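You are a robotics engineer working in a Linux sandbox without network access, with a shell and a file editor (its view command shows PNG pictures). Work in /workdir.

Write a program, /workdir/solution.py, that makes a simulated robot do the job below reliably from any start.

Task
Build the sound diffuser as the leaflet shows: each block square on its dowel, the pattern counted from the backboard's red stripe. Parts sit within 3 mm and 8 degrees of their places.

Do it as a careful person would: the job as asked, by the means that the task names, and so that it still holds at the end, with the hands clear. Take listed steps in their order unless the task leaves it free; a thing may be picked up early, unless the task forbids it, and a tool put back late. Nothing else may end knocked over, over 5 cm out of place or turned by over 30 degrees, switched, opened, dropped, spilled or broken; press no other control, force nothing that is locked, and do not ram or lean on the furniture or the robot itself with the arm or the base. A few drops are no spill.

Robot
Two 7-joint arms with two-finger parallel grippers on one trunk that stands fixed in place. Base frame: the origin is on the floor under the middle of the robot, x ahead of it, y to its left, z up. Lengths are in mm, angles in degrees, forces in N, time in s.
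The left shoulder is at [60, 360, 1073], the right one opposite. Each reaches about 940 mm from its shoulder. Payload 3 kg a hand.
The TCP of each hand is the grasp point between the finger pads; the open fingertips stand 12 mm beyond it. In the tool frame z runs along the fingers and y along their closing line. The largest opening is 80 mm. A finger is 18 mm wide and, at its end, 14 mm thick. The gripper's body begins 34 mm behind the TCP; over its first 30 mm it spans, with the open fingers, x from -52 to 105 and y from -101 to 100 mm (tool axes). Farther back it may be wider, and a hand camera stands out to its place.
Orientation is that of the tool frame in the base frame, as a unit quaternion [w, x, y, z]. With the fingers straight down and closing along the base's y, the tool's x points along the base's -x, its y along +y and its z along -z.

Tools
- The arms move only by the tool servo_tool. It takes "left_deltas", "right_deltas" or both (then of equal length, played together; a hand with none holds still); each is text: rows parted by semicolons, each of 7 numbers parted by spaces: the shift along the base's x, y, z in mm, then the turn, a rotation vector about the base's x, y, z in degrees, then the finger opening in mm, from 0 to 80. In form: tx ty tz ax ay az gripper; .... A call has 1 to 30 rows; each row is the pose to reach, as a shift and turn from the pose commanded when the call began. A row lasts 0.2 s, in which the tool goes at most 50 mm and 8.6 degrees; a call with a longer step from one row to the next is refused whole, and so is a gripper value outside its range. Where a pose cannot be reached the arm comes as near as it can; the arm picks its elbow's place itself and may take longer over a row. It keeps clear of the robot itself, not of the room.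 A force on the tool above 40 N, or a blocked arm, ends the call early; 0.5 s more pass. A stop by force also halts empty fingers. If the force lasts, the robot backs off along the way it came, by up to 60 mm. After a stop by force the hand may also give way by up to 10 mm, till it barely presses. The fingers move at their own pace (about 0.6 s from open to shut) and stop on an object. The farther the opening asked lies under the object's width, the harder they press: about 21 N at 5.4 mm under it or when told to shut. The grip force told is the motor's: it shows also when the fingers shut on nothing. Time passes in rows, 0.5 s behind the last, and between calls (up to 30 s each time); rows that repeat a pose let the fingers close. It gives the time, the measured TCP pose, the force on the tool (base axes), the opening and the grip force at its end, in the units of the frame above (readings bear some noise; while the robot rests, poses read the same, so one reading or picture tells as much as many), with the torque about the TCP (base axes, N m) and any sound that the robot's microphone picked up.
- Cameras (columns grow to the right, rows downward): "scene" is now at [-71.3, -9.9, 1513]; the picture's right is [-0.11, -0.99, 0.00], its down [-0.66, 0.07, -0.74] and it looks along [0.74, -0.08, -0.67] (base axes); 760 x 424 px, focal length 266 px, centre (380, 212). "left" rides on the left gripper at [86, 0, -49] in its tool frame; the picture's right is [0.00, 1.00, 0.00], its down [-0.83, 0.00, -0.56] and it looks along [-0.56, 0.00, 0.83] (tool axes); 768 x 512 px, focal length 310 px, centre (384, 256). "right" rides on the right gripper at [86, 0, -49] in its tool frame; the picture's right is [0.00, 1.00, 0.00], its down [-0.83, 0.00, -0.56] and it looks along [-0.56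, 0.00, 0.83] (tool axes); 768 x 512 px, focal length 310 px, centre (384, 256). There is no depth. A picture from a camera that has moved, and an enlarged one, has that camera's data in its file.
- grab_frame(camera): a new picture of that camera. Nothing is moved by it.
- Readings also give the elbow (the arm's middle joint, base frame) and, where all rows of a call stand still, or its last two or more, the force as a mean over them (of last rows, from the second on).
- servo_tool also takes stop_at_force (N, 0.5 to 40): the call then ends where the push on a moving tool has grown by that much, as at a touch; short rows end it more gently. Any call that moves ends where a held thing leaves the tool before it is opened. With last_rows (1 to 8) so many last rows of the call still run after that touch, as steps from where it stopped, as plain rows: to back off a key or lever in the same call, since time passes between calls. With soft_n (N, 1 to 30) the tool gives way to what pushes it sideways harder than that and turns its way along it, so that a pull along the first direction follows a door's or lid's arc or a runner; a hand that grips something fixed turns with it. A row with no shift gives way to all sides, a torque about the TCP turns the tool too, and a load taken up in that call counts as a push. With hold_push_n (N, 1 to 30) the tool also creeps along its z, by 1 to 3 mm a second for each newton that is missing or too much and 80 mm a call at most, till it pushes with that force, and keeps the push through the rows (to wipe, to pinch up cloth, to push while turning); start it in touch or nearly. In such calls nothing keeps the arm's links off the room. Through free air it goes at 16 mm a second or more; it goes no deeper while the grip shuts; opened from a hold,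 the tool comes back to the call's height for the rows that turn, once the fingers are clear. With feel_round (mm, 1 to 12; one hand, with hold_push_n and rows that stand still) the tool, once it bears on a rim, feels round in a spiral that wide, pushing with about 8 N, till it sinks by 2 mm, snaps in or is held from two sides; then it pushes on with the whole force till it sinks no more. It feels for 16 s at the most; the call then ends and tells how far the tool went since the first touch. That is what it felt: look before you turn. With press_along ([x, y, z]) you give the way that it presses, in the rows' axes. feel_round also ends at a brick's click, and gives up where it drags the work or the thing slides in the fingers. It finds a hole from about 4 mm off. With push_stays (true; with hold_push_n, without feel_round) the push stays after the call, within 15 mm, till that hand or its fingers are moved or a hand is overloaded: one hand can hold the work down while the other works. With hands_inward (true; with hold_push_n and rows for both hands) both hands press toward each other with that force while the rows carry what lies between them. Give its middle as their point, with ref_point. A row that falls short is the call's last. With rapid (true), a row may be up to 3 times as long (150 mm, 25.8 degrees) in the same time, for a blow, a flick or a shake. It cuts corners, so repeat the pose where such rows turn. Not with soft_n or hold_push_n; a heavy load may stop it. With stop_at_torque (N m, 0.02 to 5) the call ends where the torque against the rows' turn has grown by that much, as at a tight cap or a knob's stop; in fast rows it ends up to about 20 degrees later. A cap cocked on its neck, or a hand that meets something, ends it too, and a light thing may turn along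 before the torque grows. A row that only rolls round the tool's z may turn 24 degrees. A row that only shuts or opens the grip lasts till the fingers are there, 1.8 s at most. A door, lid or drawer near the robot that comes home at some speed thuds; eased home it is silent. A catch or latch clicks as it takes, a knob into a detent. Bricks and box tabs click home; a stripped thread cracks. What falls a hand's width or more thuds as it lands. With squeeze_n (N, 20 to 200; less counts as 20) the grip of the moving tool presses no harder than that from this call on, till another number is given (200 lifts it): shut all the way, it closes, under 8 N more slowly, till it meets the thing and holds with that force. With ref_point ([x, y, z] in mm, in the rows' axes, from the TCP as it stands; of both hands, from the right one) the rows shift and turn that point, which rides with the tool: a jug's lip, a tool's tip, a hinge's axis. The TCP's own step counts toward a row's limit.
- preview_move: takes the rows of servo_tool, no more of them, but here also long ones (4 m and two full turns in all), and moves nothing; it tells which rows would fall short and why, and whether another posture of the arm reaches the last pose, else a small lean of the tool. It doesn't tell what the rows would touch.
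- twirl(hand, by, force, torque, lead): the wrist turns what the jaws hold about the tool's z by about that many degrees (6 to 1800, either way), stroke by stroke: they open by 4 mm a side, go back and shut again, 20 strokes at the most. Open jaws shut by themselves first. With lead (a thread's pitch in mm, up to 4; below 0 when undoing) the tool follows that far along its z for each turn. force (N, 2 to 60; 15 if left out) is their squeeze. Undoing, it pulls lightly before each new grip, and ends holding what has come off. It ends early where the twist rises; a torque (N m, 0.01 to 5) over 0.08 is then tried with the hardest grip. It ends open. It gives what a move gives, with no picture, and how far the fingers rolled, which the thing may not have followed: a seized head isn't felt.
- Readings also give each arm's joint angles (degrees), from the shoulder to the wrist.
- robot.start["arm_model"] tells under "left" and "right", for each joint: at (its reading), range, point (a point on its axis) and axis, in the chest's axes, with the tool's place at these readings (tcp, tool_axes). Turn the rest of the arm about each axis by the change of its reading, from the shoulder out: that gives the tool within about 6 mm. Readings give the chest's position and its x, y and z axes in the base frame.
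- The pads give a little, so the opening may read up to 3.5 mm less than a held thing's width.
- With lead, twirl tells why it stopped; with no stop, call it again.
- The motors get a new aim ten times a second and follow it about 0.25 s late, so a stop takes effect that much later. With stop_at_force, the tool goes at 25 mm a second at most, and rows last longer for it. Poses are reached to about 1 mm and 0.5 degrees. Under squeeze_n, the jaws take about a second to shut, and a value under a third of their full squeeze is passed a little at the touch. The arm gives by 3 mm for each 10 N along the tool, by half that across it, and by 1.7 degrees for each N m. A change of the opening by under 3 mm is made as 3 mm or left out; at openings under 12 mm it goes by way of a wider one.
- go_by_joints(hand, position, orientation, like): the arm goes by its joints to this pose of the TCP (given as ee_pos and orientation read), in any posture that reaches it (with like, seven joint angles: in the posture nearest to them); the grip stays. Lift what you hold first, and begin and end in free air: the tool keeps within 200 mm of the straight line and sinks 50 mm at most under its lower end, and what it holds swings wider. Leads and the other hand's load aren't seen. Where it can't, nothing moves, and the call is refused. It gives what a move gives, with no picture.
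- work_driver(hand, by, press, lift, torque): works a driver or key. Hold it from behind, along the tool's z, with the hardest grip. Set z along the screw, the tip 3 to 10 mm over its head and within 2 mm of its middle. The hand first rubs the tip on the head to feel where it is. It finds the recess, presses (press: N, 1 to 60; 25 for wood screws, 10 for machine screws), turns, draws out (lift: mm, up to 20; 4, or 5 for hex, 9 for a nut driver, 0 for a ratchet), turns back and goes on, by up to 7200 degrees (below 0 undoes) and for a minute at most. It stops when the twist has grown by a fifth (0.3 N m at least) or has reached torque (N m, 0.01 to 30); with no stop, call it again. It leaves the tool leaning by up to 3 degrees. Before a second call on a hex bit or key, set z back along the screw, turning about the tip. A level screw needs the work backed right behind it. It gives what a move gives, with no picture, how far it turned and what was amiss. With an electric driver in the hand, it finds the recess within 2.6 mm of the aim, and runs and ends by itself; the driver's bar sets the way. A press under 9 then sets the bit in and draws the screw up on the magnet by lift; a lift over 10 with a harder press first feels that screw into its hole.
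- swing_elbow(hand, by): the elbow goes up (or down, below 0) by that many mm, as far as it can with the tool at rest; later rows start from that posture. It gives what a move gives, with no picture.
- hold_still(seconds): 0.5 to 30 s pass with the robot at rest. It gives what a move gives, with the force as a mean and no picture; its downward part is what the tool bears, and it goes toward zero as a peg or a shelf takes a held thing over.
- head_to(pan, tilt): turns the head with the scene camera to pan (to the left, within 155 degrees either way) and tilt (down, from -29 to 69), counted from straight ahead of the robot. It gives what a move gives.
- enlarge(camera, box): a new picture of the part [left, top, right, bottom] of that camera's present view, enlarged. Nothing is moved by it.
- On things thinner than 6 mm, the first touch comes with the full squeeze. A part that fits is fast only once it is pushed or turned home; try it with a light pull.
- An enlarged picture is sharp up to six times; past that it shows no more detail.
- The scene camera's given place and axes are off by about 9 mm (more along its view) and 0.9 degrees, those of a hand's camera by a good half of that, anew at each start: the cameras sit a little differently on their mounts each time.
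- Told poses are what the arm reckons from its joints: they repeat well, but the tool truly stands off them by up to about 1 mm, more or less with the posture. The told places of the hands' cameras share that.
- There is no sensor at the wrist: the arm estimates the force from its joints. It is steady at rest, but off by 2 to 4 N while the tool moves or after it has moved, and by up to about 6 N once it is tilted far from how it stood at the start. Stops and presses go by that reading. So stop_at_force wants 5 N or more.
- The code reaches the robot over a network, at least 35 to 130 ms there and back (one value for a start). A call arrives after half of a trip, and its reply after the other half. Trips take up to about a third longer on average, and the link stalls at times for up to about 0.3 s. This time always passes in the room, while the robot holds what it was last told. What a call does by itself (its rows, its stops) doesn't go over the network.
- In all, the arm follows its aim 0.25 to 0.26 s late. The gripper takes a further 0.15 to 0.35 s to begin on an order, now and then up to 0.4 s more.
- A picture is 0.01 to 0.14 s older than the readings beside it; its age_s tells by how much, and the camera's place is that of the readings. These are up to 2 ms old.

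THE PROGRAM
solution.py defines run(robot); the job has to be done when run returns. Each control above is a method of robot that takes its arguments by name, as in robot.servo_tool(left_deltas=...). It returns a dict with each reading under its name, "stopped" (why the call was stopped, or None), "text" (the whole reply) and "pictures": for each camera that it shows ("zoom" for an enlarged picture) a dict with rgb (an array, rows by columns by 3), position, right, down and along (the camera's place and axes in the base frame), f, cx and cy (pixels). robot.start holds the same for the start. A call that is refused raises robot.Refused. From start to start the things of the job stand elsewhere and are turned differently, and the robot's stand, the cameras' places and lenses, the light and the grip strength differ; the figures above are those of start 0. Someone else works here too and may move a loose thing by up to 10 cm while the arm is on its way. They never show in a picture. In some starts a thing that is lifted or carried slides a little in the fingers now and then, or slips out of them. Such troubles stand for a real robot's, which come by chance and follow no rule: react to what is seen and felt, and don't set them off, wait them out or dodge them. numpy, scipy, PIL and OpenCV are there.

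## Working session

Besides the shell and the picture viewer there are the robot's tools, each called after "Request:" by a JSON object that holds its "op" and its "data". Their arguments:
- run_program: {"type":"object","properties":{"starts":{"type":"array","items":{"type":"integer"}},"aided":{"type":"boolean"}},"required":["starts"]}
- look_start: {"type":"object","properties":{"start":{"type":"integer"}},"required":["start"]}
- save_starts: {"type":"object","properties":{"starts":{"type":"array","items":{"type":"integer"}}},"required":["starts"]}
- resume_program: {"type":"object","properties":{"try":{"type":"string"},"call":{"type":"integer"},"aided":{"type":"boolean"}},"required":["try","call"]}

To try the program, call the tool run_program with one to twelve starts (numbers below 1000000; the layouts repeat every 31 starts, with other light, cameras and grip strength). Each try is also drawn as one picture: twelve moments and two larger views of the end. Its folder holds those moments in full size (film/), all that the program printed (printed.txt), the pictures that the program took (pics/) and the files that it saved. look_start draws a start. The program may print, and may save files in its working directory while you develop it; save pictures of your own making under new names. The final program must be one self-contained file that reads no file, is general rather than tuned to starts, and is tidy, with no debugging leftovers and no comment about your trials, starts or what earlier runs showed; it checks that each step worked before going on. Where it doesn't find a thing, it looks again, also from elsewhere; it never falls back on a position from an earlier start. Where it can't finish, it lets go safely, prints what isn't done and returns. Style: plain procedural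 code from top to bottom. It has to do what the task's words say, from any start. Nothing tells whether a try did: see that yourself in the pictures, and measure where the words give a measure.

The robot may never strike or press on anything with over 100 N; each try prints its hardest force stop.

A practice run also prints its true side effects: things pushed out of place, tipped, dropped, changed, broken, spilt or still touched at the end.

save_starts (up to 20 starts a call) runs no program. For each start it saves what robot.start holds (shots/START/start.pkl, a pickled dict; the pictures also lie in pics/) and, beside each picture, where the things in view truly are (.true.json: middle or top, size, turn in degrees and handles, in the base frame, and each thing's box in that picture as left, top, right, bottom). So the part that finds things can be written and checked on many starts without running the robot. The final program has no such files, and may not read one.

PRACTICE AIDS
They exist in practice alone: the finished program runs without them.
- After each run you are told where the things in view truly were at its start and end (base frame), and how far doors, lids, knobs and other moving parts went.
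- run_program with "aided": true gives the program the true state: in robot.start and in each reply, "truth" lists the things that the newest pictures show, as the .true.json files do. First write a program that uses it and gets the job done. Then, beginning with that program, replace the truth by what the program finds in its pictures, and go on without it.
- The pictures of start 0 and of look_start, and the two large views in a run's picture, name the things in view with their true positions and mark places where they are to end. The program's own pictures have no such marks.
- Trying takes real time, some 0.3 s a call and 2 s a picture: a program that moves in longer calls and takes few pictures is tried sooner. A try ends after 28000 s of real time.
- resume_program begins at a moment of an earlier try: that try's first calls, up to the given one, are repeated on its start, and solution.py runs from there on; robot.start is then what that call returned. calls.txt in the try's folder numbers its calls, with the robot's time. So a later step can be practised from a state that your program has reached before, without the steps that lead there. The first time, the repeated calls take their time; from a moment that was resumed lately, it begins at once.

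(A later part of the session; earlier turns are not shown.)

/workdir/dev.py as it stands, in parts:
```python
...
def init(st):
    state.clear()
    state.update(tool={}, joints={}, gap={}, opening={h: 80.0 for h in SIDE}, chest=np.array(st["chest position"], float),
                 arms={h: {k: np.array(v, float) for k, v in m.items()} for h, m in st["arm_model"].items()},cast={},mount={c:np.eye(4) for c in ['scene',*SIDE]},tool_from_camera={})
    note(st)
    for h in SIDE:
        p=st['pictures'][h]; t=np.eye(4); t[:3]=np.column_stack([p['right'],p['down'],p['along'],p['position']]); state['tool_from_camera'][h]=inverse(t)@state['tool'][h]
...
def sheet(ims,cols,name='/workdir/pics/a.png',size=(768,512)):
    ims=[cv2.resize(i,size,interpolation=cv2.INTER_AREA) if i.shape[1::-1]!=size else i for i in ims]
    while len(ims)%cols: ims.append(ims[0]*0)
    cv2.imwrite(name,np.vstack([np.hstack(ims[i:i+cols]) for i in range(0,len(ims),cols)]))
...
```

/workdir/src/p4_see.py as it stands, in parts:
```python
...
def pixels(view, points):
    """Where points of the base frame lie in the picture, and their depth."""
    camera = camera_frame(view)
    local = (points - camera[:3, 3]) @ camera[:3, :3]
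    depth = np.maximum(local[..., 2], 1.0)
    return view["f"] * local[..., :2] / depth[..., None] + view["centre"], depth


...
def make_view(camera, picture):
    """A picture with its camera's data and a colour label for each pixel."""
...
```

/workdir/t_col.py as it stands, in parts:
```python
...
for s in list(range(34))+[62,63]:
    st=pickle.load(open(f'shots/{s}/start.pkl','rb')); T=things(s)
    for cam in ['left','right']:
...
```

```bash
cd /workdir && cat src/p4_see.py
```

```text
# ---------------------------------------------------------------- pictures

# Each label's typical log(red / green), log(green / blue) and brightness, with the table taken as grey.
SWATCHES = ((PLAIN, 0.0, 0.0, 4.3), (BLUE, -0.30, -0.24, 4.0), (BLUE, -0.18, -0.19, 4.8), (GREEN, -0.25, 0.22, 4.2),
            (TAN, 0.17, 0.38, 4.3), (TAN, 0.06, 0.26, 5.4), (BROWN, 0.29, 0.16, 4.2), (BROWN, 0.45, 0.40, 3.4),
            (BROWN, 0.26, 0.20, 2.4), (ORANGE, 0.55, 0.58, 5.0), (ORANGE, 0.68, 0.95, 3.6), (ORANGE, 0.30, 0.85, 5.2),
            (RED, 0.92, 0.14, 4.3))
OPPONENT = np.array([[1, -1, 0], [0, 1, -1], [1 / 3, 1 / 3, 1 / 3]], np.float32)
CORNERS = np.array(list(itertools.product((-1.0, 1.0), repeat=3)))
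LATTICE = np.array(list(itertools.product((-1.0, 0.0, 1.0), repeat=3)))


def box(low, high):
    """A box along the axes, as its frame and its half sizes."""
    return frame(np.add(low, high) / 2), np.abs(np.subtract(high, low)) / 2


def finger_boxes(gap):
    """The fingers in the tool's frame."""
    inner = gap / 2
    return [box((-wide, side * (inner + near), low), (wide, side * (inner + far), high)) for side in (-1, 1)
            for wide, near, far, low, high in ((9, 0, 14, -12, 12), (10.5, 6, 26, -34, -10))]


def camera_frame(view):
    return view["told"] @ state["mount"][view["camera"]]


def pixels(view, points):
    """Where points of the base frame lie in the picture, and their depth."""
    camera = camera_frame(view)
    local = (points - camera[:3, 3]) @ camera[:3, :3]
    depth = np.maximum(local[..., 2], 1.0)
    return view["f"] * local[..., :2] / depth[..., None] + view["centre"], depth


def onto_level(view, spots, level):
    """Where the rays through these pixels meet a level plane."""
    camera = camera_frame(view)
    rays = np.column_stack([(spots - view["centre"]) / view["f"], np.ones(len(spots))]) @ camera[:3, :3].T
    return camera[:3, 3] + rays * ((level - camera[2, 3]) / np.minimum(rays[:, 2:], -1e-3))


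def look_up(image, spots):
    """The image's values at the nearest pixels; spots outside it get the rim's."""
    high, wide = image.shape[:2]
    index = np.clip(spots[..., 1] + 0.5, 0, high - 1).astype(int) * wide + np.clip(spots[..., 0] + 0.5, 0, wide - 1).astype(int)
    return image.reshape(high * wide, *image.shape[2:]).take(index, axis=0)


def paint_box(image, view, f, half, value):
    spots, depth = pixels(view, apply(f, CORNERS * half))
    if depth.min() > 5:
        cv2.fillConvexPoly(image, cv2.convexHull(spots.round().astype(np.int32)), value)


def make_view(camera, picture):
    """A picture with its camera's data and a colour label for each pixel."""
    told = np.eye(4)
    axes = np.column_stack([picture["right"], picture["down"], picture["along"]])
    told[:3, :3], told[:3, 3] = Rotation.from_matrix(axes).as_matrix(), picture["position"]
    rgb = np.asarray(picture["rgb"], np.float32)
    tone = np.log(cv2.GaussianBlur(rgb, (0, 0), 1.0) + 4) @ OPPONENT.T
    view = {"camera": camera, "told": told, "f": picture["f"], "centre": np.array([picture["cx"], picture["cy"]]) - 0.5,
            "sharp": cv2.GaussianBlur(rgb, (0, 0), 0.7), "tone": tone, "own": []}
    if camera not in state["cast"]:
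        greys = tone[(np.abs(tone[..., :2]).max(2) < 0.2) & (tone[..., 2] > 4.1) & (tone[..., 2] < 5.3)]
        state["cast"][camera] = np.median(greys[:, :2], 0) if len(greys) else np.zeros(2)
    tone[..., :2] -= state["cast"][camera]
    swatches = np.array(SWATCHES, np.float32)
    distances = [((tone - s[1:]) ** 2) @ np.float32([1, 1, 0.008]) for s in swatches]
    label = swatches[np.argmin(distances, 0), 0].astype(np.uint8)
    label[(label == PLAIN) & (view["sharp"][..., :2].min(2) > 247)] = TAN
    if camera in SIDE:
        view["tool"] = told @ state["tool_from_camera"][camera]
        view["own"] = [(view["tool"] @ f, half) for f, half in finger_boxes(state["gap"][camera])]
        for f, half in view["own"]:
            paint_box(label, view, f, half + 1, HIDDEN)
    label[[0, -1]] = label[:, [0, -1]] = HIDDEN
    view["label"] = label
    return view


def grab(robot, camera):
    return make_view(camera, robot.grab_frame(camera=camera)["pictures"][camera])


def enlarged(robot, view, points):
    """A new picture of the part of the present view in which the points lie."""
    high, wide = view["label"].shape
    spots = pixels(view, np.asarray(points, float))[0]
    low = np.clip(spots.min(0), 0, (wide - 40, high - 40))
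    part = [int(v) for v in (*low, *np.clip(spots.max(0), low + 40, (wide, high)))]
    return make_view(view["camera"], robot.enlarge(camera=view["camera"], box=part)["pictures"]["zoom"])


# ---------------------------------------------------------------- fitting boxes to pictures
# A shape is a list of pieces (frame within the shape, half sizes, colour).

EDGES = np.array([(a, b) for a, b in itertools.combinations(range(8), 2) if np.abs(CORNERS[a] - CORNERS[b]).sum() == 2])
EDGE_FACES = np.array([[axis + 3 * (CORNERS[a, axis] > 0) for axis in range(3) if CORNERS[a, axis] == CORNERS[b, axis]]
                       for a, b in EDGES])
BOARD_SHAPE = [(*box((-100, -110, -BOARD_THICK), (100, 110, 0)), TAN), (*box((-96, -106, 0), (96, -90, 0.1)), RED)]


def half_size(colour):
    return np.array([WIDTH, WIDTH, HEIGHT[colour]]) / 2


def block_shape(colour):
    return [(np.eye(4), half_size(colour), colour)]


def outline(view, frames, half, count):
    """Points along the edges of boxes as the view shows them. For each edge in sight: its box, its number, whether
    it bounds the silhouette, its outward normal in the picture, and its points' pixels and depths."""
    local = (inverse(camera_frame(view)) @ frames).astype(np.float32)
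    eye = -np.einsum("nij,ni->nj", local[:, :3, :3], local[:, :3, 3])
    facing = np.hstack([eye < -half, eye > half])[:, EDGE_FACES].sum(2)
    which, edge = np.nonzero(facing)
    corners = np.float32(CORNERS * half) @ np.swapaxes(local[:, :3, :3], 1, 2) + local[:, None, :3, 3]
    start, end = corners[which, EDGES[edge, 0]], corners[which, EDGES[edge, 1]]
    line = np.cross(start, end)
    outward = np.where((line * local[which, :3, 3]).sum(1) > 0, -1, 1) / (np.hypot(line[:, 0], line[:, 1]) + 1e-9)
    points = start[:, None] + (end - start)[:, None] * np.float32((np.arange(count) + 0.5) / count)[:, None]
    depth = np.maximum(points[..., 2], 1)
    spots = points[..., :2] * (view["f"] / depth)[..., None] + np.float32(view["centre"])
    return which, edge, facing[which, edge] == 1, np.float32(line[:, :2] * outward[:, None]), spots, depth


def match(views, frames, shape, reach, count=3):
    """How well the shape at each of the frames explains the pictures, from below 0 to about 1: its colour should lie
    just inside each edge, and something else at most reach away on the other side."""
    gain, weight = np.zeros((2, len(frames)))
    for view, (place, half, colour) in itertools.product(views, shape):
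        which, _, bounds, normal, spots, depth = outline(view, frames @ place, half, count)
        across = normal[:, None] * np.maximum(reach * view["f"] / depth, 1.6)[..., None]
        inner = look_up(view["label"], spots - across)
        step = look_up(view["tone"], spots - across) - look_up(view["tone"], spots + across)
        contrast = np.minimum(np.sqrt(step ** 2 @ np.float32([36, 36, 12])), 1)
        own, bare, shown = inner == colour, (inner == PLAIN) | (inner == GREEN), inner != HIDDEN
        worth = np.where(bounds, 1.0, 0.5)
        gain += np.bincount(which, (own * (0.3 + 0.7 * contrast) - 0.5 * bare).sum(1) * worth, len(frames))
        weight += np.bincount(which, (0.5 * shown + 0.5 * (own | bare)).sum(1) * worth, len(frames))
    return gain / (weight + 0.5 * count)


def search(views, start, shape, spread, reaches, axes=None, tries=120, count=3):
    """Improve a frame by rounds of random trials. The spread (three shifts, three turns) is along the given axes."""
    axes = np.eye(3) if axes is None else axes[:3, :3]
    random, spread, best = np.random.default_rng(0), np.array(spread, float), start
    for reach in reaches:
        changes = random.normal(size=(tries, 6)) * spread
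        changes[0] = 0
        in_base = (changes.reshape(-1, 3) @ axes.T).reshape(-1, 6)
        top = np.argsort(-match(views, nudged(best, in_base), shape, reach, count))[:max(tries // 20, 4)]
        best = nudged(best, in_base[top].mean(0))
        spread = 0.45 * spread + 0.45 * changes[top].std(0)
    return best


def screened(eye, points, boxes, margin):
    """Which points the boxes hide from the eye."""
    hidden = np.zeros(len(points), bool)
    for f, half in boxes:
        origin = (eye - f[:3, 3]) @ f[:3, :3]
        rays = (points - eye) @ f[:3, :3] + 1e-9
        a, b = (-half - margin - origin) / rays, (half + margin - origin) / rays
        enter, leave = np.minimum(a, b).max(1), np.maximum(a, b).min(1)
        hidden |= (enter < leave) & (enter < 1) & (leave > 0)
    return hidden


def edge_samples(view, f, shape, screens, dowels):
    """The points on the shape's edges that the view can see: their places within the shape, normals and colours."""
    eye = camera_frame(view)[:3, 3]
    solid = [(f @ place, half) for place, half, _ in shape if half[2] > 10]
    samples = []
    for place, half, colour in shape:
        count = 24 if half[0] > WIDTH else 9
        _, edge, _, normal, _, _ = outline(view, (f @ place)[None], half, count)
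        start, end = CORNERS[EDGES[edge, 0]], CORNERS[EDGES[edge, 1]]
        upper = (start[:, 2] > 0) | (len(shape) == 1)
        points = (start[:, None] + (end - start)[:, None] * np.linspace(0.08, 0.92, count)[:, None])[upper] * half
        points = apply(place, points.reshape(-1, 3))
        others = [(g, h) for g, h in solid if not np.allclose(g, f @ place)]
        keep = ~screened(eye, apply(f, points), others + screens + view["own"], 1.0)
        samples.append((points[keep], np.repeat(normal[upper], count, 0)[keep], np.full(keep.sum(), colour)))
    for foot in dowels:
        sight = apply(inverse(f), [eye])[0] - foot
        if np.hypot(*sight[:2]) > 0.35 * sight[2]:
            aside = DOWEL_RADIUS * np.cross(UP, sight) / np.hypot(*sight[:2])
            points = np.array([foot + side * aside + UP * z for side in (1, -1) for z in (4, 7, 10)])
            spots = pixels(view, apply(f, points))[0]
            along = np.repeat(spots[[2, 5]] - spots[[0, 3]], 3, 0)
            keep = ~screened(eye, apply(f, points), solid + screens + view["own"], 2.0)
            normal = along[:, ::-1] * (1, -1) / np.linalg.norm(along, axis=1, keepdims=True).clip(1e-6)
            samples.append((points[keep], normal[keep], np.full(keep.sum(), TAN)))
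    points, normals, colours = (np.concatenate(part) for part in zip(*samples))
    spots, depth = pixels(view, apply(f, points))
    inside = (depth > 20) & (spots > 6).all(1) & (spots < np.array(view["label"].shape[::-1]) - 7).all(1)
    return points[inside], normals[inside], colours[inside]


def find_edges(view, f, shape, window, screens, dowels=()):
    """The picture's edges within window of the shape's: (view, points, normals, pixels), and how many were sought."""
    points, normals, colours = edge_samples(view, f, shape, screens, dowels)
    if not len(points):
        return (view, points, normals, np.zeros((0, 2))), 0
    spots, depth = pixels(view, apply(f, points))
    span = np.maximum(window * view["f"] / depth, 2.5)
    steps = np.linspace(-1, 1, 21)
    lines = spots[:, None] + normals[:, None] * (span[:, None] * steps)[..., None]
    along = (normals[:, ::-1] * (1, -1))[:, None]
    profile = sum(cv2.remap(view["sharp"], np.float32(lines + k * along), None, cv2.INTER_CUBIC) for k in (-1.5, 0, 1.5)) / 3
    slope = np.linalg.norm(np.gradient(profile, axis=1) @ OPPONENT.T * (1.5, 1.5, 1), axis=2)
    slope /= (span * (steps[1] - steps[0]) * (profile.mean((1, 2)) + 15))[:, None]
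    peaks = (slope[:, 1:-1] >= slope[:, :-2]) & (slope[:, 1:-1] > slope[:, 2:])
    at = (peaks * slope[:, 1:-1] * np.exp(-steps[1:-1] ** 2)).argmax(1) + 1
    rows = np.arange(len(points))
    before, peak, after = slope[rows, at - 1], slope[rows, at], slope[rows, at + 1]
    offset = steps[at] + (steps[1] - steps[0]) * (before - after) / (2 * (before - 2 * peak + after) - 1e-9)
    found = spots + normals * (offset * span)[:, None]
    beside = [look_up(view["label"], found + k * normals) == colours for k in (-5, -3, 3)]
    good = peaks[rows, at - 1] & (peak > 0.022) & np.any(beside, 0)
    return (view, points[good], normals[good], found[good]), len(points)


def edge_errors(f, found):
    """How far the shape's edges lie from those found, in pixels."""
    return np.concatenate([((pixels(view, apply(f, points))[0] - spots) * normals).sum(1)
                           for view, points, normals, spots in found])


def fit(views, start, shape, spread, windows, screens=(), dowels=(), axes=None):
    """Lay the shape's edges onto the pictures' edges, staying near the start by the spread along the given axes.
    Gives the frame and the share of the edge points in sight that agree with it."""
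    axes = np.eye(3) if axes is None else axes[:3, :3]
    basis = np.kron(np.eye(2), axes) * np.array(spread, float)
    change, sought = np.zeros(6), 0
    for window in windows:
        found, counts = zip(*[find_edges(view, nudged(start, basis @ change), shape, window, list(screens), dowels)
                              for view in views])
        sought = sum(counts)
        for _ in range(4):
            errors = edge_errors(nudged(start, basis @ change), found)
            slopes = np.column_stack([edge_errors(nudged(start, basis @ (change + 0.01 * e)), found) - errors
                                      for e in np.eye(6)]) / 0.01
            weighted = slopes.T / (1 + (errors / max(0.5 * window, 0.7)) ** 2)
            change -= np.linalg.solve(weighted @ slopes + np.eye(6), weighted @ errors + change)
    best = nudged(start, basis @ change)
    return best, (np.abs(edge_errors(best, found)) < 1.5).sum() / (sought + 5)
```

```bash
cd /workdir && cat src/p5_find.py src/t_collect.py dev.py t_leaf.py t_cal.py
```

```text
# ---------------------------------------------------------------- finding the board and calibrating the cameras on it

def level_frame(f):
    return frame(f[:3, 3], UP * heading_of(f[:3, 0]))


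def spot_board(views, level):
    """The board's rough frame, found by its red stripe, and how well it matches."""
    seeds = np.vstack([onto_level(view, np.argwhere(view["label"] == RED)[:, ::-1], level) for view in views])
    seeds = np.unique((seeds[(seeds[:, 0] > 300) & (seeds[:, 0] < 1100) & (np.abs(seeds[:, 1]) < 700)] / 12).round(), axis=0) * 12
    if not len(seeds):
        return None, 0.0
    seeds[:, 2] = level
    frames = (frame(seeds[:, None], UP * np.arange(0, 360, 5)[:, None]) @ frame((0, 98, 0))).reshape(-1, 4, 4)
    stripe = [(x, -98, 0) for x in range(-84, 85, 12)]
    face = list(itertools.product((-80, -30, 30, 80), (-70, 10, 90), (0,)))
    votes = 0
    for points, colour in ((stripe, RED), (face, TAN)):
        points = apply(frames, points)
        votes += np.any([look_up(view["label"], pixels(view, points)[0]) == colour for view in views], 0).mean(1)
    best = search(views, frames[votes.argmax()], BOARD_SHAPE, (10, 10, 4, 0, 0, 4), (8, 8, 7, 6, 5, 4, 3), count=8)
    return best, match(views, best[None], BOARD_SHAPE, 4, 8)[0]


def calibrate(views, board):
    """Find how the cameras truly sit on their mounts from several views of the board. Gives the board's frame,
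    or None if the views don't agree."""
    found = []
    for view in views:
        rough = search([view], board, BOARD_SHAPE, (12, 12, 8, 0, 0, 1.5), (8, 8, 7, 6, 5, 4, 3, 2), count=10, tries=200)
        fine, share = fit([view], rough, BOARD_SHAPE, (5, 5, 8, 1, 1, 1), (4, 3, 2), dowels=DOWELS.values())
        if share > 0.35:
            found.append(find_edges(view, fine, BOARD_SHAPE, 2, [], DOWELS.values())[0])
    cameras = ["scene", *SIDE]
    if any(sum(part[0]["camera"] == hand for part in found) < 3 for hand in SIDE):
        return None
    mount_spread = np.array([[6, 6, 9, 0.7, 0.7, 0.7]] + 2 * [[4, 4, 5, 0.4, 0.4, 0.4]])
    arm_spread = np.array([0.4, 0.4, 0.4, 0.03, 0.03, 0.03])

    def unpack(values):
        mounts = values[4:22].reshape(3, 6) * mount_spread
        state["mount"].update(zip(cameras, frame(mounts[:, :3], mounts[:, 3:])))
        return nudged(board, [*values[:3], 0, 0, values[3]])

    def errors(values):
        seen = nudged(unpack(values), values[22:].reshape(-1, 6) * arm_spread)
        off = np.concatenate([edge_errors(f, [part]) for f, part in zip(seen, found)])
        return np.concatenate([np.arcsinh(2 * off) / 2, values[4:]])

    values = least_squares(errors, np.zeros(22 + 6 * len(found)), max_nfev=40, x_scale="jac").x
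    board = unpack(values)
    state["dbg"] = values
    return board if np.abs(values[22:]).max() < 6 else None


# ---------------------------------------------------------------- finding the blocks

def block_box(block):
    return block["frame"], half_size(block["colour"])


def separation(frames, half, other, other_half):
    """The widest gap between boxes and another box along any separating axis; below 0 where they overlap."""
    local = inverse(other) @ frames
    turn, shift = local[..., :3, :3], local[..., :3, 3]
    size = np.abs(turn)
    gap = np.maximum((np.abs(shift) - size @ half - other_half).max(-1),
                     (np.abs(np.einsum("...i,...ij->...j", shift, turn)) - other_half @ size - half).max(-1))
    for i, j in itertools.product(range(3), repeat=2):
        a, b, c, d = (i + 1) % 3, (i + 2) % 3, (j + 1) % 3, (j + 2) % 3
        room = (np.abs(shift[..., b] * turn[..., a, j] - shift[..., a] * turn[..., b, j])
                - other_half[a] * size[..., b, j] - other_half[b] * size[..., a, j]
                - half[c] * size[..., i, d] - half[d] * size[..., i, c])
        length = np.hypot(turn[..., a, j], turn[..., b, j])
        gap = np.where(length > 0.05, np.maximum(gap, room / np.maximum(length, 0.05)), gap)
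    return gap


def likely_middles(views):
    """For each colour, the points over the table that could lie inside a block: no view sees bare table near them."""
    middle = state["board"][:3, 3]
    grid = np.stack(np.meshgrid(np.arange(440, 1080, 8.0), middle[1] + np.arange(-760, 760, 8.0),
                                state["table"] + np.arange(16, 170, 8.0)), -1).reshape(-1, 3)
    vetoes, votes = np.zeros(len(grid)), np.zeros((len(grid), HIDDEN + 1))
    for view in views:
        bare = cv2.medianBlur(np.uint8(np.isin(view["label"], (PLAIN, GREEN))), 5)
        spots, depth = pixels(view, grid)
        label = look_up(view["label"], spots)
        room = look_up(cv2.distanceTransform(1 - bare, cv2.DIST_L2, 3), spots) * depth / view["f"]
        vetoes += (room < 8) & (label != HIDDEN)
        votes[np.arange(len(grid)), label] += 1
        keep = vetoes < 2
        grid, vetoes, votes = grid[keep], vetoes[keep], votes[keep]
    shown = votes[:, :HIDDEN].sum(1)
    return {colour: grid[(votes[:, colour] >= 2 + vetoes) & (votes[:, colour] >= 0.3 * shown)] for colour in STEPS}


def uncovered(views, blocks):
    """The views with these blocks blanked out."""
    views = [dict(view, label=view["label"].copy()) for view in views]
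    for view, block in itertools.product(views, blocks):
        paint_box(view["label"], view, *block_box(block), HIDDEN)
    return views


def showing(views, f):
    """The views in which the place of the frame lies, or nearly so."""
    kept = []
    for view in views:
        spot, depth = pixels(view, f[:3, 3])
        if depth > 30 and (np.abs(spot - np.array(view["label"].shape[::-1]) / 2) < np.array(view["label"].shape[::-1]) / 2 + 10).all():
            kept.append(view)
    return kept


def trial_frames(middles, count, random):
    """Blocks at these middles: some standing, some lying, some askew."""
    tips = random.choice([0.0, 90.0, -1.0], count, p=[0.5, 0.35, 0.15])
    askew = tips < 0
    tips[askew] = random.uniform(10, 90, askew.sum())
    places = middles[random.integers(len(middles), size=count)] + random.uniform(-4, 4, (count, 3))
    return (frame(places, random.uniform(0, 360, (count, 1)) * UP) @ frame(turn=tips[:, None] * (1, 0, 0))
            @ frame(turn=(askew * random.uniform(0, 90, count))[:, None] * UP))


def refined(views, f, colour, others):
    """The block's frame fitted to the edges that the other blocks leave in sight."""
    screens = [block_box(block) for block in others]
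    return fit(showing(views, f), f, block_shape(colour), (6, 6, 6, 10, 10, 10), (4, 3, 2, 1.5), screens)[0]


def evidence(views, f, colour, others):
    """How surely the views show this block here, from 0 to 1: its edges are the picture's, its inside has its colour."""
    screens = [block_box(block) for block in others]
    agree = sought = own = shown = 0
    for view in showing(views, f):
        found, count = find_edges(view, f, block_shape(colour), 6, screens)
        scale = view["f"] / pixels(view, f[:3, 3])[1]
        agree += (np.abs(edge_errors(f, [found])) < max(1.2 * scale, 1.2)).sum()
        sought += count
        points = apply(f, LATTICE * (half_size(colour) - 4))
        labels = look_up(view["label"], pixels(view, points)[0])[~screened(camera_frame(view)[:3, 3], points, screens, 1)]
        own += (labels == colour).sum()
        shown += (labels != HIDDEN).sum()
    return agree / (sought + 8) * own / (shown + 1)


def best_block_near(views, middles, colour, others, random):
    """The block of this colour that best fits the views round these points, and the evidence for it."""
    shape = block_shape(colour)
    frames = trial_frames(middles, 700, random)
    close = showing(views, frames[0])
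    scores = match(close, frames, shape, 5, count=2)
    kinds = np.digitize(np.abs(frames[:, 2, 2]), (0.01, 0.99))
    starts = [frames[np.where(kinds == kind, scores, -9).argmax()] for kind in range(3)]
    trials = np.array([search(close, f, shape, (4, 4, 4, 6, 6, 10), (5, 4, 3, 3), tries=80) for f in starts])
    scores = match(close, trials, shape, 2.5)
    fits = [refined(views, f, colour, others) for f in trials[scores > scores.max() - 0.12]]
    return max(((evidence(views, f, colour, others), f) for f in fits), key=lambda pair: pair[0])


def is_supported(f, half, blocks):
    """Whether a block here would rest on the table, on something flat or on another block."""
    lowest = apply(f, CORNERS * half)[:, 2].min() - state["table"]
    gaps = [separation(f, half, *block_box(block)) for block in blocks]
    return lowest > -6 and min(gaps, default=9) > -4 and (lowest < 38 or min(gaps, default=9) < 4)


def find_blocks(views, known):
    """The known blocks together with those others that the views show, up to four of each colour."""
    blocks, random = list(known), np.random.default_rng(0)
    middles = likely_middles(views)
    for (effort, enough), colour in itertools.product(((4000, 0.7), (12000, 0.6), (30000, 0.45)), STEPS[::-1]):
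        half, places = half_size(colour), middles[colour]
        missing = 4 - sum(block["colour"] == colour for block in blocks)
        for f, size in map(block_box, blocks):
            places = places[(np.abs(apply(inverse(f), places)) > size + 8).any(1)]
        if not missing or not len(places):
            continue
        frames = trial_frames(places, min(effort, 10 * len(places)), random)
        lowest = apply(frames, CORNERS * half)[..., 2].min(1) - state["table"]
        scores = match(uncovered(views, blocks), frames, block_shape(colour), 6, count=2) - 0.15 * (np.abs(lowest - 10) > 18)
        finds = []
        while len(frames) and len(finds) < missing + 6 and sum(score > enough + 0.1 for score, _ in finds) < missing:
            middle = frames[scores.argmax(), :3, 3]
            around = np.vstack([middle, places[np.linalg.norm(places - middle, axis=1) < 18]])
            finds.append(best_block_near(views, around, colour, blocks, random))
            if state.get("dbg_find"): print(effort, NAME[colour], len(places), finds[-1][1][:3, 3].round(), round(scores.max(), 2), round(finds[-1][0], 2))
            keep = np.linalg.norm(frames[:, :3, 3] - middle, axis=1) > 25
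            keep &= (np.abs(apply(inverse(finds[-1][1]), frames[:, :3, 3])) > half + 8).any(1)
            frames, scores = frames[keep], scores[keep]
        for score, f in sorted(finds, key=lambda pair: -pair[0]):
            if missing and score > enough and is_supported(f, half, blocks):
                blocks.append({"colour": colour, "frame": f, "sure": False, "dowel": None})
                missing -= 1
    for block in blocks[len(known):]:
        block["frame"] = refined(views, block["frame"], block["colour"], [b for b in blocks if b is not block])
    return blocks

import pickle, time
def travel(robot, hand, goal, floor):
    q1, ok = solve_arm(hand, goal[None]); assert ok[0], goal
    q0 = state["joints"][hand]
    fine = arm_frames(hand, q0 + np.linspace(0, 1, 200)[:, None] * (q1[0] - q0))[0]
    fine[:, 2, 3] = np.maximum(fine[:, 2, 3], floor)
    cost = np.cumsum(np.maximum(np.linalg.norm(np.diff(fine[:, :3, 3], axis=0), axis=1) / 36, np.linalg.norm(turn_between(fine[:-1], fine[1:]), axis=1) / 7))
    n = int(cost[-1]) + 1
    way = [fine[np.searchsorted(cost, cost[-1] * (i + 1) / n) + 1] for i in range(n - 1)] + [goal]
    s = glide(robot, hand, way)
    print(hand, s, np.round(state["tool"][hand][:3, 3] - goal[:3, 3], 1), np.round(q1[0]), np.round(state["joints"][hand] - q1[0]))

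def run(robot):
    st = robot.start; t0 = time.time()
    state.update(tool={}, joints={}, gap={}, opening={h: 80.0 for h in SIDE}, chest=np.array(st["chest position"], float),
                 arms={h: {k: np.array(v, float) for k, v in m.items()} for h, m in st["arm_model"].items()})
    note(st); state["aim"] = dict(state["tool"])
    T = st["truth"]; T = T["things"] if isinstance(T, dict) else T
    B = np.array([t for t in T if "board" in t["name"]][0]["centre"]); log = []
    def keep(cam, pic, tag): log.append(dict(cam=cam, tag=tag, pic=pic, tool=dict(state["tool"]), gap=dict(state["gap"])))
    park = lambda h: tool_frame([450, SIDE[h] * 520, 1150], SIDE[h] * 120, 0)
    for h in SIDE: travel(robot, h, park(h), 950)
    c = robot.grab_frame(camera="scene")["pictures"]["scene"]; keep("scene", c, "full")
    def box(P):
        d = np.array(P, float) - c["position"]; z = d @ c["along"]
        u = c["cx"] + c["f"] * (d @ c["right"]) / z; v = c["cy"] + c["f"] * (d @ c["down"]) / z
        return [int(max(0, u.min())), int(max(0, v.min())), int(min(760, u.max())), int(min(424, v.max()))]
    for y0, y1 in [(-620, -150), (-250, 250), (150, 620)]:
        keep("scene", robot.enlarge(camera="scene", box=box(list(itertools.product([540, 1000], [B[1] + y0, B[1] + y1], [740, 860]))))["pictures"]["zoom"], "zoom")
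    keep("scene", robot.enlarge(camera="scene", box=box(list(itertools.product([950, 1120], [B[1] - 300, B[1] + 300], [740, 1050]))))["pictures"]["zoom"], "leaflet")
    for h, s in SIDE.items():
        for P, hd, ln in [([640, B[1] + s * 430, 1070], 180, 0), ([640, B[1] + s * 110, 1040], 180, 0), ([B[0] - 30, B[1] + s * 50, 930], s * 90, 0),
                          ([B[0] - 10, B[1], 915], -s * 10, 34), ([820, B[1] + s * 330, 1020], 0, 34)]:
            travel(robot, h, tool_frame(P, hd, ln), 915)
            keep(h, robot.grab_frame(camera=h)["pictures"][h], "full")
        travel(robot, h, park(h), 950)
    start = {k: v for k, v in st.items() if k != "pictures"}
    start["pictures"] = {k: {a: b for a, b in p.items() if a != "rgb"} for k, p in st["pictures"].items()}
    pickle.dump(dict(log=log, truth=T, start=start), open("survey.pkl", "wb"))
    print(time.time() - t0)
import pickle,time,sys,glob,os
for p in sorted(glob.glob('/workdir/src/p[0-9]*.py')): exec(compile(open(p).read(),p,'exec'))
np.set_printoptions(precision=2,suppress=True,linewidth=170)
def init(st):
    state.clear()
    state.update(tool={}, joints={}, gap={}, opening={h: 80.0 for h in SIDE}, chest=np.array(st["chest position"], float),
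                 arms={h: {k: np.array(v, float) for k, v in m.items()} for h, m in st["arm_model"].items()},cast={},mount={c:np.eye(4) for c in ['scene',*SIDE]},tool_from_camera={})
    note(st)
    for h in SIDE:
        p=st['pictures'][h]; t=np.eye(4); t[:3]=np.column_stack([p['right'],p['down'],p['along'],p['position']]); state['tool_from_camera'][h]=inverse(t)@state['tool'][h]
PAL=np.array([[110,110,110],[30,50,110],[120,210,240],[220,110,30],[0,120,255],[60,0,255],[60,160,60],[0,0,0]],np.uint8)
def draw(view,items,im=None):
    if im is None: im=np.clip(255*(view['sharp'][...,::-1]/255)**.7,0,255).astype(np.uint8).copy()
    for f,half,col in items:
        w,e,b,n,s,d=outline(view,f[None],half,40)
        for p in s[d>5][::2]:
            if abs(p).max()<3000: cv2.circle(im,(int(p[0]*8),int(p[1]*8)),4,col,-1,cv2.LINE_AA,3)
    return im
def sheet(ims,cols,name='/workdir/pics/a.png',size=(768,512)):
    ims=[cv2.resize(i,size,interpolation=cv2.INTER_AREA) if i.shape[1::-1]!=size else i for i in ims]
    while len(ims)%cols: ims.append(ims[0]*0)
    cv2.imwrite(name,np.vstack([np.hstack(ims[i:i+cols]) for i in range(0,len(ims),cols)]))
def compare(blocks,T,verbose=True):
    worst=0
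    for t in T:
        if 'block' not in t['name']: continue
        c=[b for b in blocks if NAME[b['colour']]==t['name'].split()[0]]
        if not c: print('MISSING',t['name'],t['centre']); continue
        b=min(c,key=lambda b:np.linalg.norm(b['frame'][:3,3]-t['centre'])); d=b['frame'][:3,3]-t['centre']
        tilt=np.degrees(np.arccos(abs(b['frame'][2,2]))); dy=(heading_of(b['frame'][:3,0])-t['yaw']+45)%90-45 if t['tilt']<30 else 0
        bad=np.abs(d).max()>3 or abs(tilt-t['tilt'])>3 or abs(dy)>3
        worst=max(worst,np.abs(d).max())
        if verbose or bad: print('BAD' if bad else '   ',t['name'][:5],t['centre'],d.round(1),'tilt',round(tilt,1),t['tilt'],'dyaw',round(dy,1))
    return worst
from dev import *
def sheet_corners(view):
    paper = cv2.GaussianBlur(view["sharp"].min(2), (0, 0), 1)
    level = 0.8 * np.percentile(paper, 93)
    mask = cv2.morphologyEx(np.uint8(paper > level), cv2.MORPH_CLOSE, np.ones((5, 5), np.uint8))
    mask = cv2.morphologyEx(mask, cv2.MORPH_OPEN, np.ones((3, 3), np.uint8))
    c = max(cv2.findContours(mask, cv2.RETR_EXTERNAL, cv2.CHAIN_APPROX_NONE)[0], key=cv2.contourArea)
    q = cv2.approxPolyN(cv2.convexHull(c).astype(np.float32), 4).reshape(4, 2)
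    return q
ims=[]
for s in [25,12,3]:
    D=pickle.load(open(f'runs/009_start{s}/survey.pkl','rb')); init(D['start'])
    V=[make_view(l['cam'],l['pic']) for l in D['log'][1:5]]
    state['mount'],b,B=pickle.load(open(f'runs/009_start{s}/cal.pkl','rb'))
    v=V[3]; q=sheet_corners(v); d=q-q.mean(0); q=q[np.argsort(np.arctan2(d[:,1],d[:,0]))]  # TL TR BR BL
    def model(p):
        f=frame([p[0],p[1],b[2,3]-18+p[6]],UP*p[2])@frame(turn=(0,p[3],0))
        return apply(f,[[0,p[4]/2,p[5]],[0,-p[4]/2,p[5]],[0,-p[4]/2,0],[0,p[4]/2,0]])
    r=least_squares(lambda p:np.r_[(pixels(v,model(p))[0]-q).ravel(),p[6]-2],[1000,0,0,20,400,300,0]); print(r.x,np.abs(r.fun).max(),b[:3,3])
    H=cv2.getPerspectiveTransform(q,np.float32([[0,0],[800,0],[800,600],[0,600]]))
    ims+= [draw(v,[]),cv2.warpPerspective(np.clip(v['sharp'],0,255).astype(np.uint8)[...,::-1],H,(800,600))]
    print([(n,v['tone'][y,x]) for n,y,x in []])
sheet([ims[0],ims[1],ims[3],ims[5]],2,size=(800,600))
from dev import *
for s in [25,12,3]:
    D=pickle.load(open(f'runs/009_start{s}/survey.pkl','rb')); init(D['start'])
    t=time.time()
    V=[make_view(l['cam'],l['pic']) for l in D['log'][1:]]
    b,sc=spot_board(V[:3],758); print(b[:3,3],heading_of(b[:3,0]),sc,time.time()-t)
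    b=calibrate([V[1]]+V[4:],b)
    print(b[:3,3],heading_of(b[:3,0]),D['truth'][0]['centre'],D['truth'][0]['yaw'],time.time()-t)
    state['board']=b; state['table']=b[2,3]-18; state['dbg_find']=s==12
    B=find_blocks(V[:3]+V[4:],[]); print(len(B),time.time()-t, compare(B,D['truth'],False))
    pickle.dump((state['mount'],b,B),open(f'runs/009_start{s}/cal.pkl','wb'))
    print([round(evidence(V[:3]+V[4:],x['frame'],x['colour'],[o for o in B if o is not x]),2) for x in B])
```

View /workdir/start0/pics/000_scene.png

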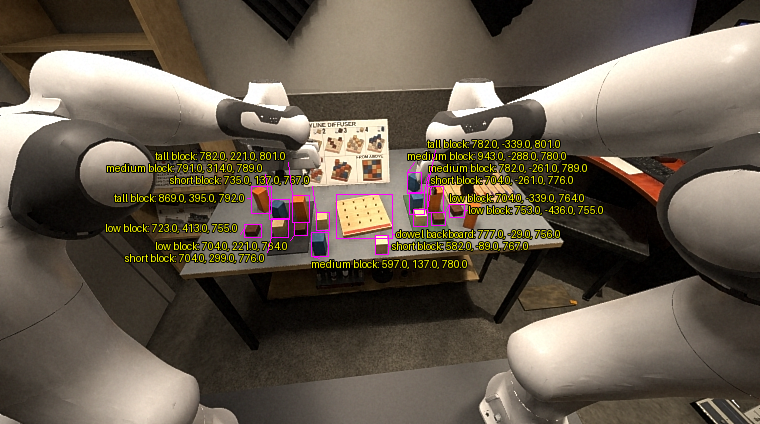

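```bash
cd /workdir && cat > t_l2.py <<'E'
from dev import *
ims=[]
for s in [25,12,3]:
    D=pickle.load(open(f'runs/009_start{s}/survey.pkl','rb'))
    ims.append(np.asarray(D['log'][4]['pic']['rgb'])[...,::-1].copy())
    ims.append(np.asarray(D['log'][8]['pic']['rgb'])[...,::-1].copy())
sheet(ims,2,size=(760,460))
E
python t_l2.py; python - <<'E'
import json
T=json.load(open('/workdir/shots/12/pics/000_scene.true.json'))
T=T['things'] if isinstance(T,dict) else T
for t in T: print(t)
E
```

```text
{'name': 'dowel backboard', 'centre': [790.0, 23.0, 756.0], 'size': [200.0, 220.0, 32.0], 'yaw': -85.0, 'tilt': 0, 'foot_top_z': [740.0, 772.0], 'box': [333, 184, 396, 234]}
{'name': 'low block', 'centre': [593.0, 137.0, 755.0], 'size': [44.0, 44.0, 30.0], 'yaw': 156.0, 'tilt': 0, 'foot_top_z': [740.0, 770.0], 'box': [316, 240, 337, 259]}
{'name': 'low block', 'centre': [696.0, 217.0, 764.0], 'size': [44.0, 44.0, 30.0], 'yaw': -93.0, 'tilt': 0, 'foot_top_z': [749.0, 779.0], 'box': [296, 217, 313, 233]}
{'name': 'low block', 'centre': [574.0, -278.0, 761.0], 'size': [44.0, 44.0, 30.0], 'yaw': -136.0, 'tilt': 11, 'foot_top_z': [740.0, 781.0], 'box': [451, 235, 473, 257]}
{'name': 'low block', 'centre': [704.0, -364.0, 764.0], 'size': [44.0, 44.0, 30.0], 'yaw': 15.0, 'tilt': 0, 'foot_top_z': [749.0, 779.0], 'box': [469, 207, 488, 224]}
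{'name': 'short block', 'centre': [627.0, 295.0, 776.0], 'size': [44.0, 44.0, 55.0], 'yaw': 116.0, 'tilt': 0, 'foot_top_z': [749.0, 804.0], 'box': [265, 226, 286, 252]}
{'name': 'short block', 'centre': [700.0, 294.0, 776.0], 'size': [44.0, 44.0, 55.0], 'yaw': -95.0, 'tilt': 0, 'foot_top_z': [749.0, 804.0], 'box': [270, 212, 290, 233]}
{'name': 'short block', 'centre': [733.0, -498.0, 767.0], 'size': [44.0, 44.0, 55.0], 'yaw': 140.0, 'tilt': 0, 'foot_top_z': [740.0, 795.0], 'box': [504, 196, 525, 219]}
{'name': 'short block', 'centre': [648.0, -243.0, 776.0], 'size': [44.0, 44.0, 55.0], 'yaw': 175.0, 'tilt': 0, 'foot_top_z': [749.0, 804.0], 'box': [438, 215, 455, 237]}
{'name': 'medium block', 'centre': [778.0, 290.0, 789.0], 'size': [44.0, 44.0, 80.0], 'yaw': -90.0, 'tilt': 0, 'foot_top_z': [749.0, 829.0], 'box': [278, 200, 294, 217]}
{'name': 'medium block', 'centre': [801.0, 404.0, 780.0], 'size': [44.0, 44.0, 80.0], 'yaw': 105.0, 'tilt': 0, 'foot_top_z': [740.0, 820.0], 'box': [244, 202, 263, 217]}
{'name': 'medium block', 'centre': [782.0, -261.0, 789.0], 'size': [44.0, 44.0, 80.0], 'yaw': -86.0, 'tilt': 0, 'foot_top_z': [749.0, 829.0], 'box': [435, 183, 454, 209]}
{'name': 'medium block', 'centre': [860.0, -426.0, 775.0], 'size': [44.0, 44.0, 80.0], 'yaw': 89.0, 'tilt': 69, 'foot_top_z': [740.0, 810.0], 'box': [474, 177, 497, 195]}
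{'name': 'tall block', 'centre': [774.0, 212.0, 801.0], 'size': [44.0, 44.0, 105.0], 'yaw': -94.0, 'tilt': 0, 'foot_top_z': [749.0, 854.0], 'box': [298, 200, 316, 217]}
{'name': 'tall block', 'centre': [730.0, 509.0, 792.0], 'size': [44.0, 44.0, 105.0], 'yaw': 116.0, 'tilt': 0, 'foot_top_z': [740.0, 845.0], 'box': [200, 198, 228, 233]}
{'name': 'tall block', 'centre': [786.0, -330.0, 801.0], 'size': [44.0, 44.0, 105.0], 'yaw': 63.0, 'tilt': 0, 'foot_top_z': [749.0, 854.0], 'box': [454, 178, 474, 208]}
```

View /workdir/pics/a.png

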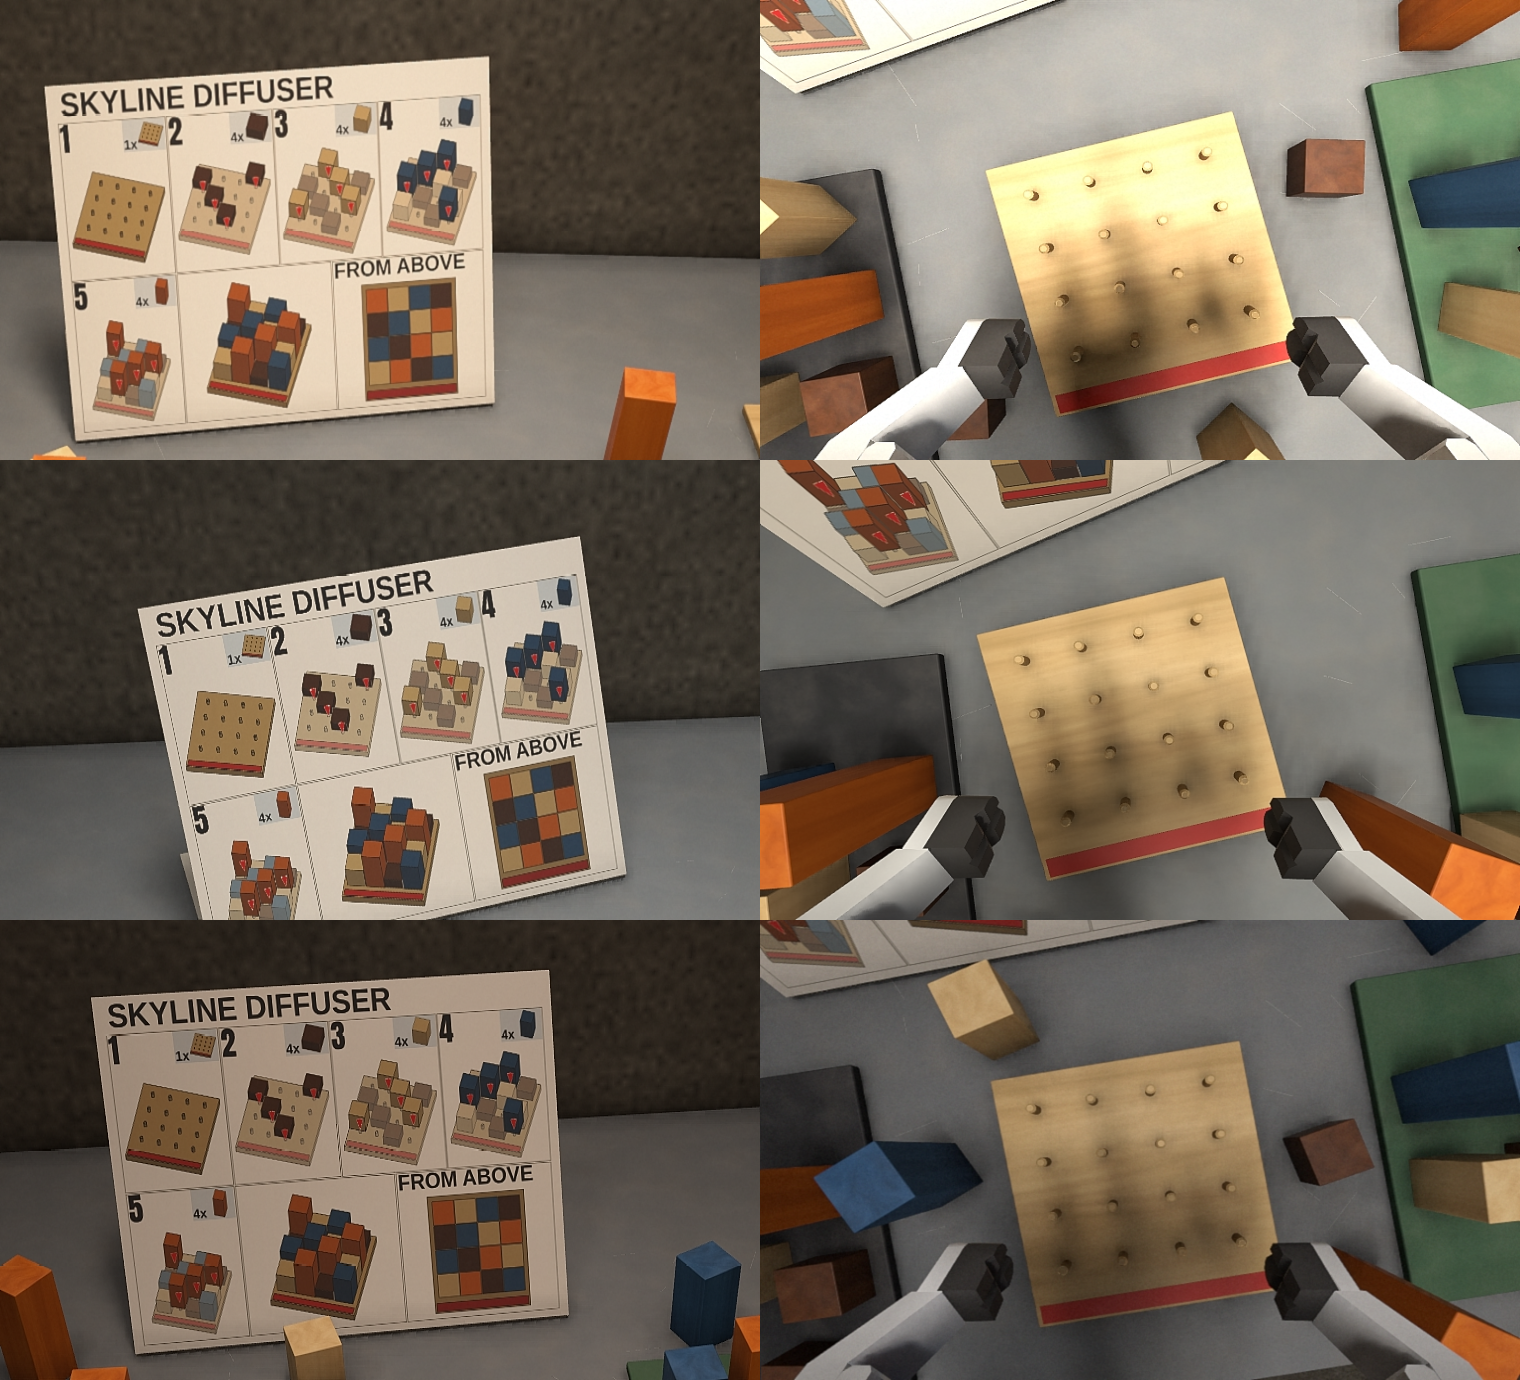

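```bash
cd /workdir && cat > t_l3.py <<'E'
from dev import *
import json
ims=[]
for s in list(range(31))+[62]:
    st=pickle.load(open(f'shots/{s}/start.pkl','rb')); init(st)
    v=make_view('scene',st['pictures']['scene'])
    T=json.load(open(f'shots/{s}/pics/000_scene.true.json')); T=T['things'] if isinstance(T,dict) else T
    B=[t for t in T if 'board' in t['name']][0]['centre']
    c=pixels(v,np.array([1040,B[1],830.]))[0].round().astype(int)
    im=np.asarray(st['pictures']['scene']['rgb'])[max(0,c[1]-45):c[1]+55,c[0]-66:c[0]+66,::-1]
    im=cv2.resize(im,(264,200),interpolation=cv2.INTER_CUBIC); cv2.putText(im,str(s),(2,16),0,.6,(0,255,0),2); ims.append(im)
sheet(ims,6,size=(264,200))
E
python t_l3.py
```

```text
(no output)
```

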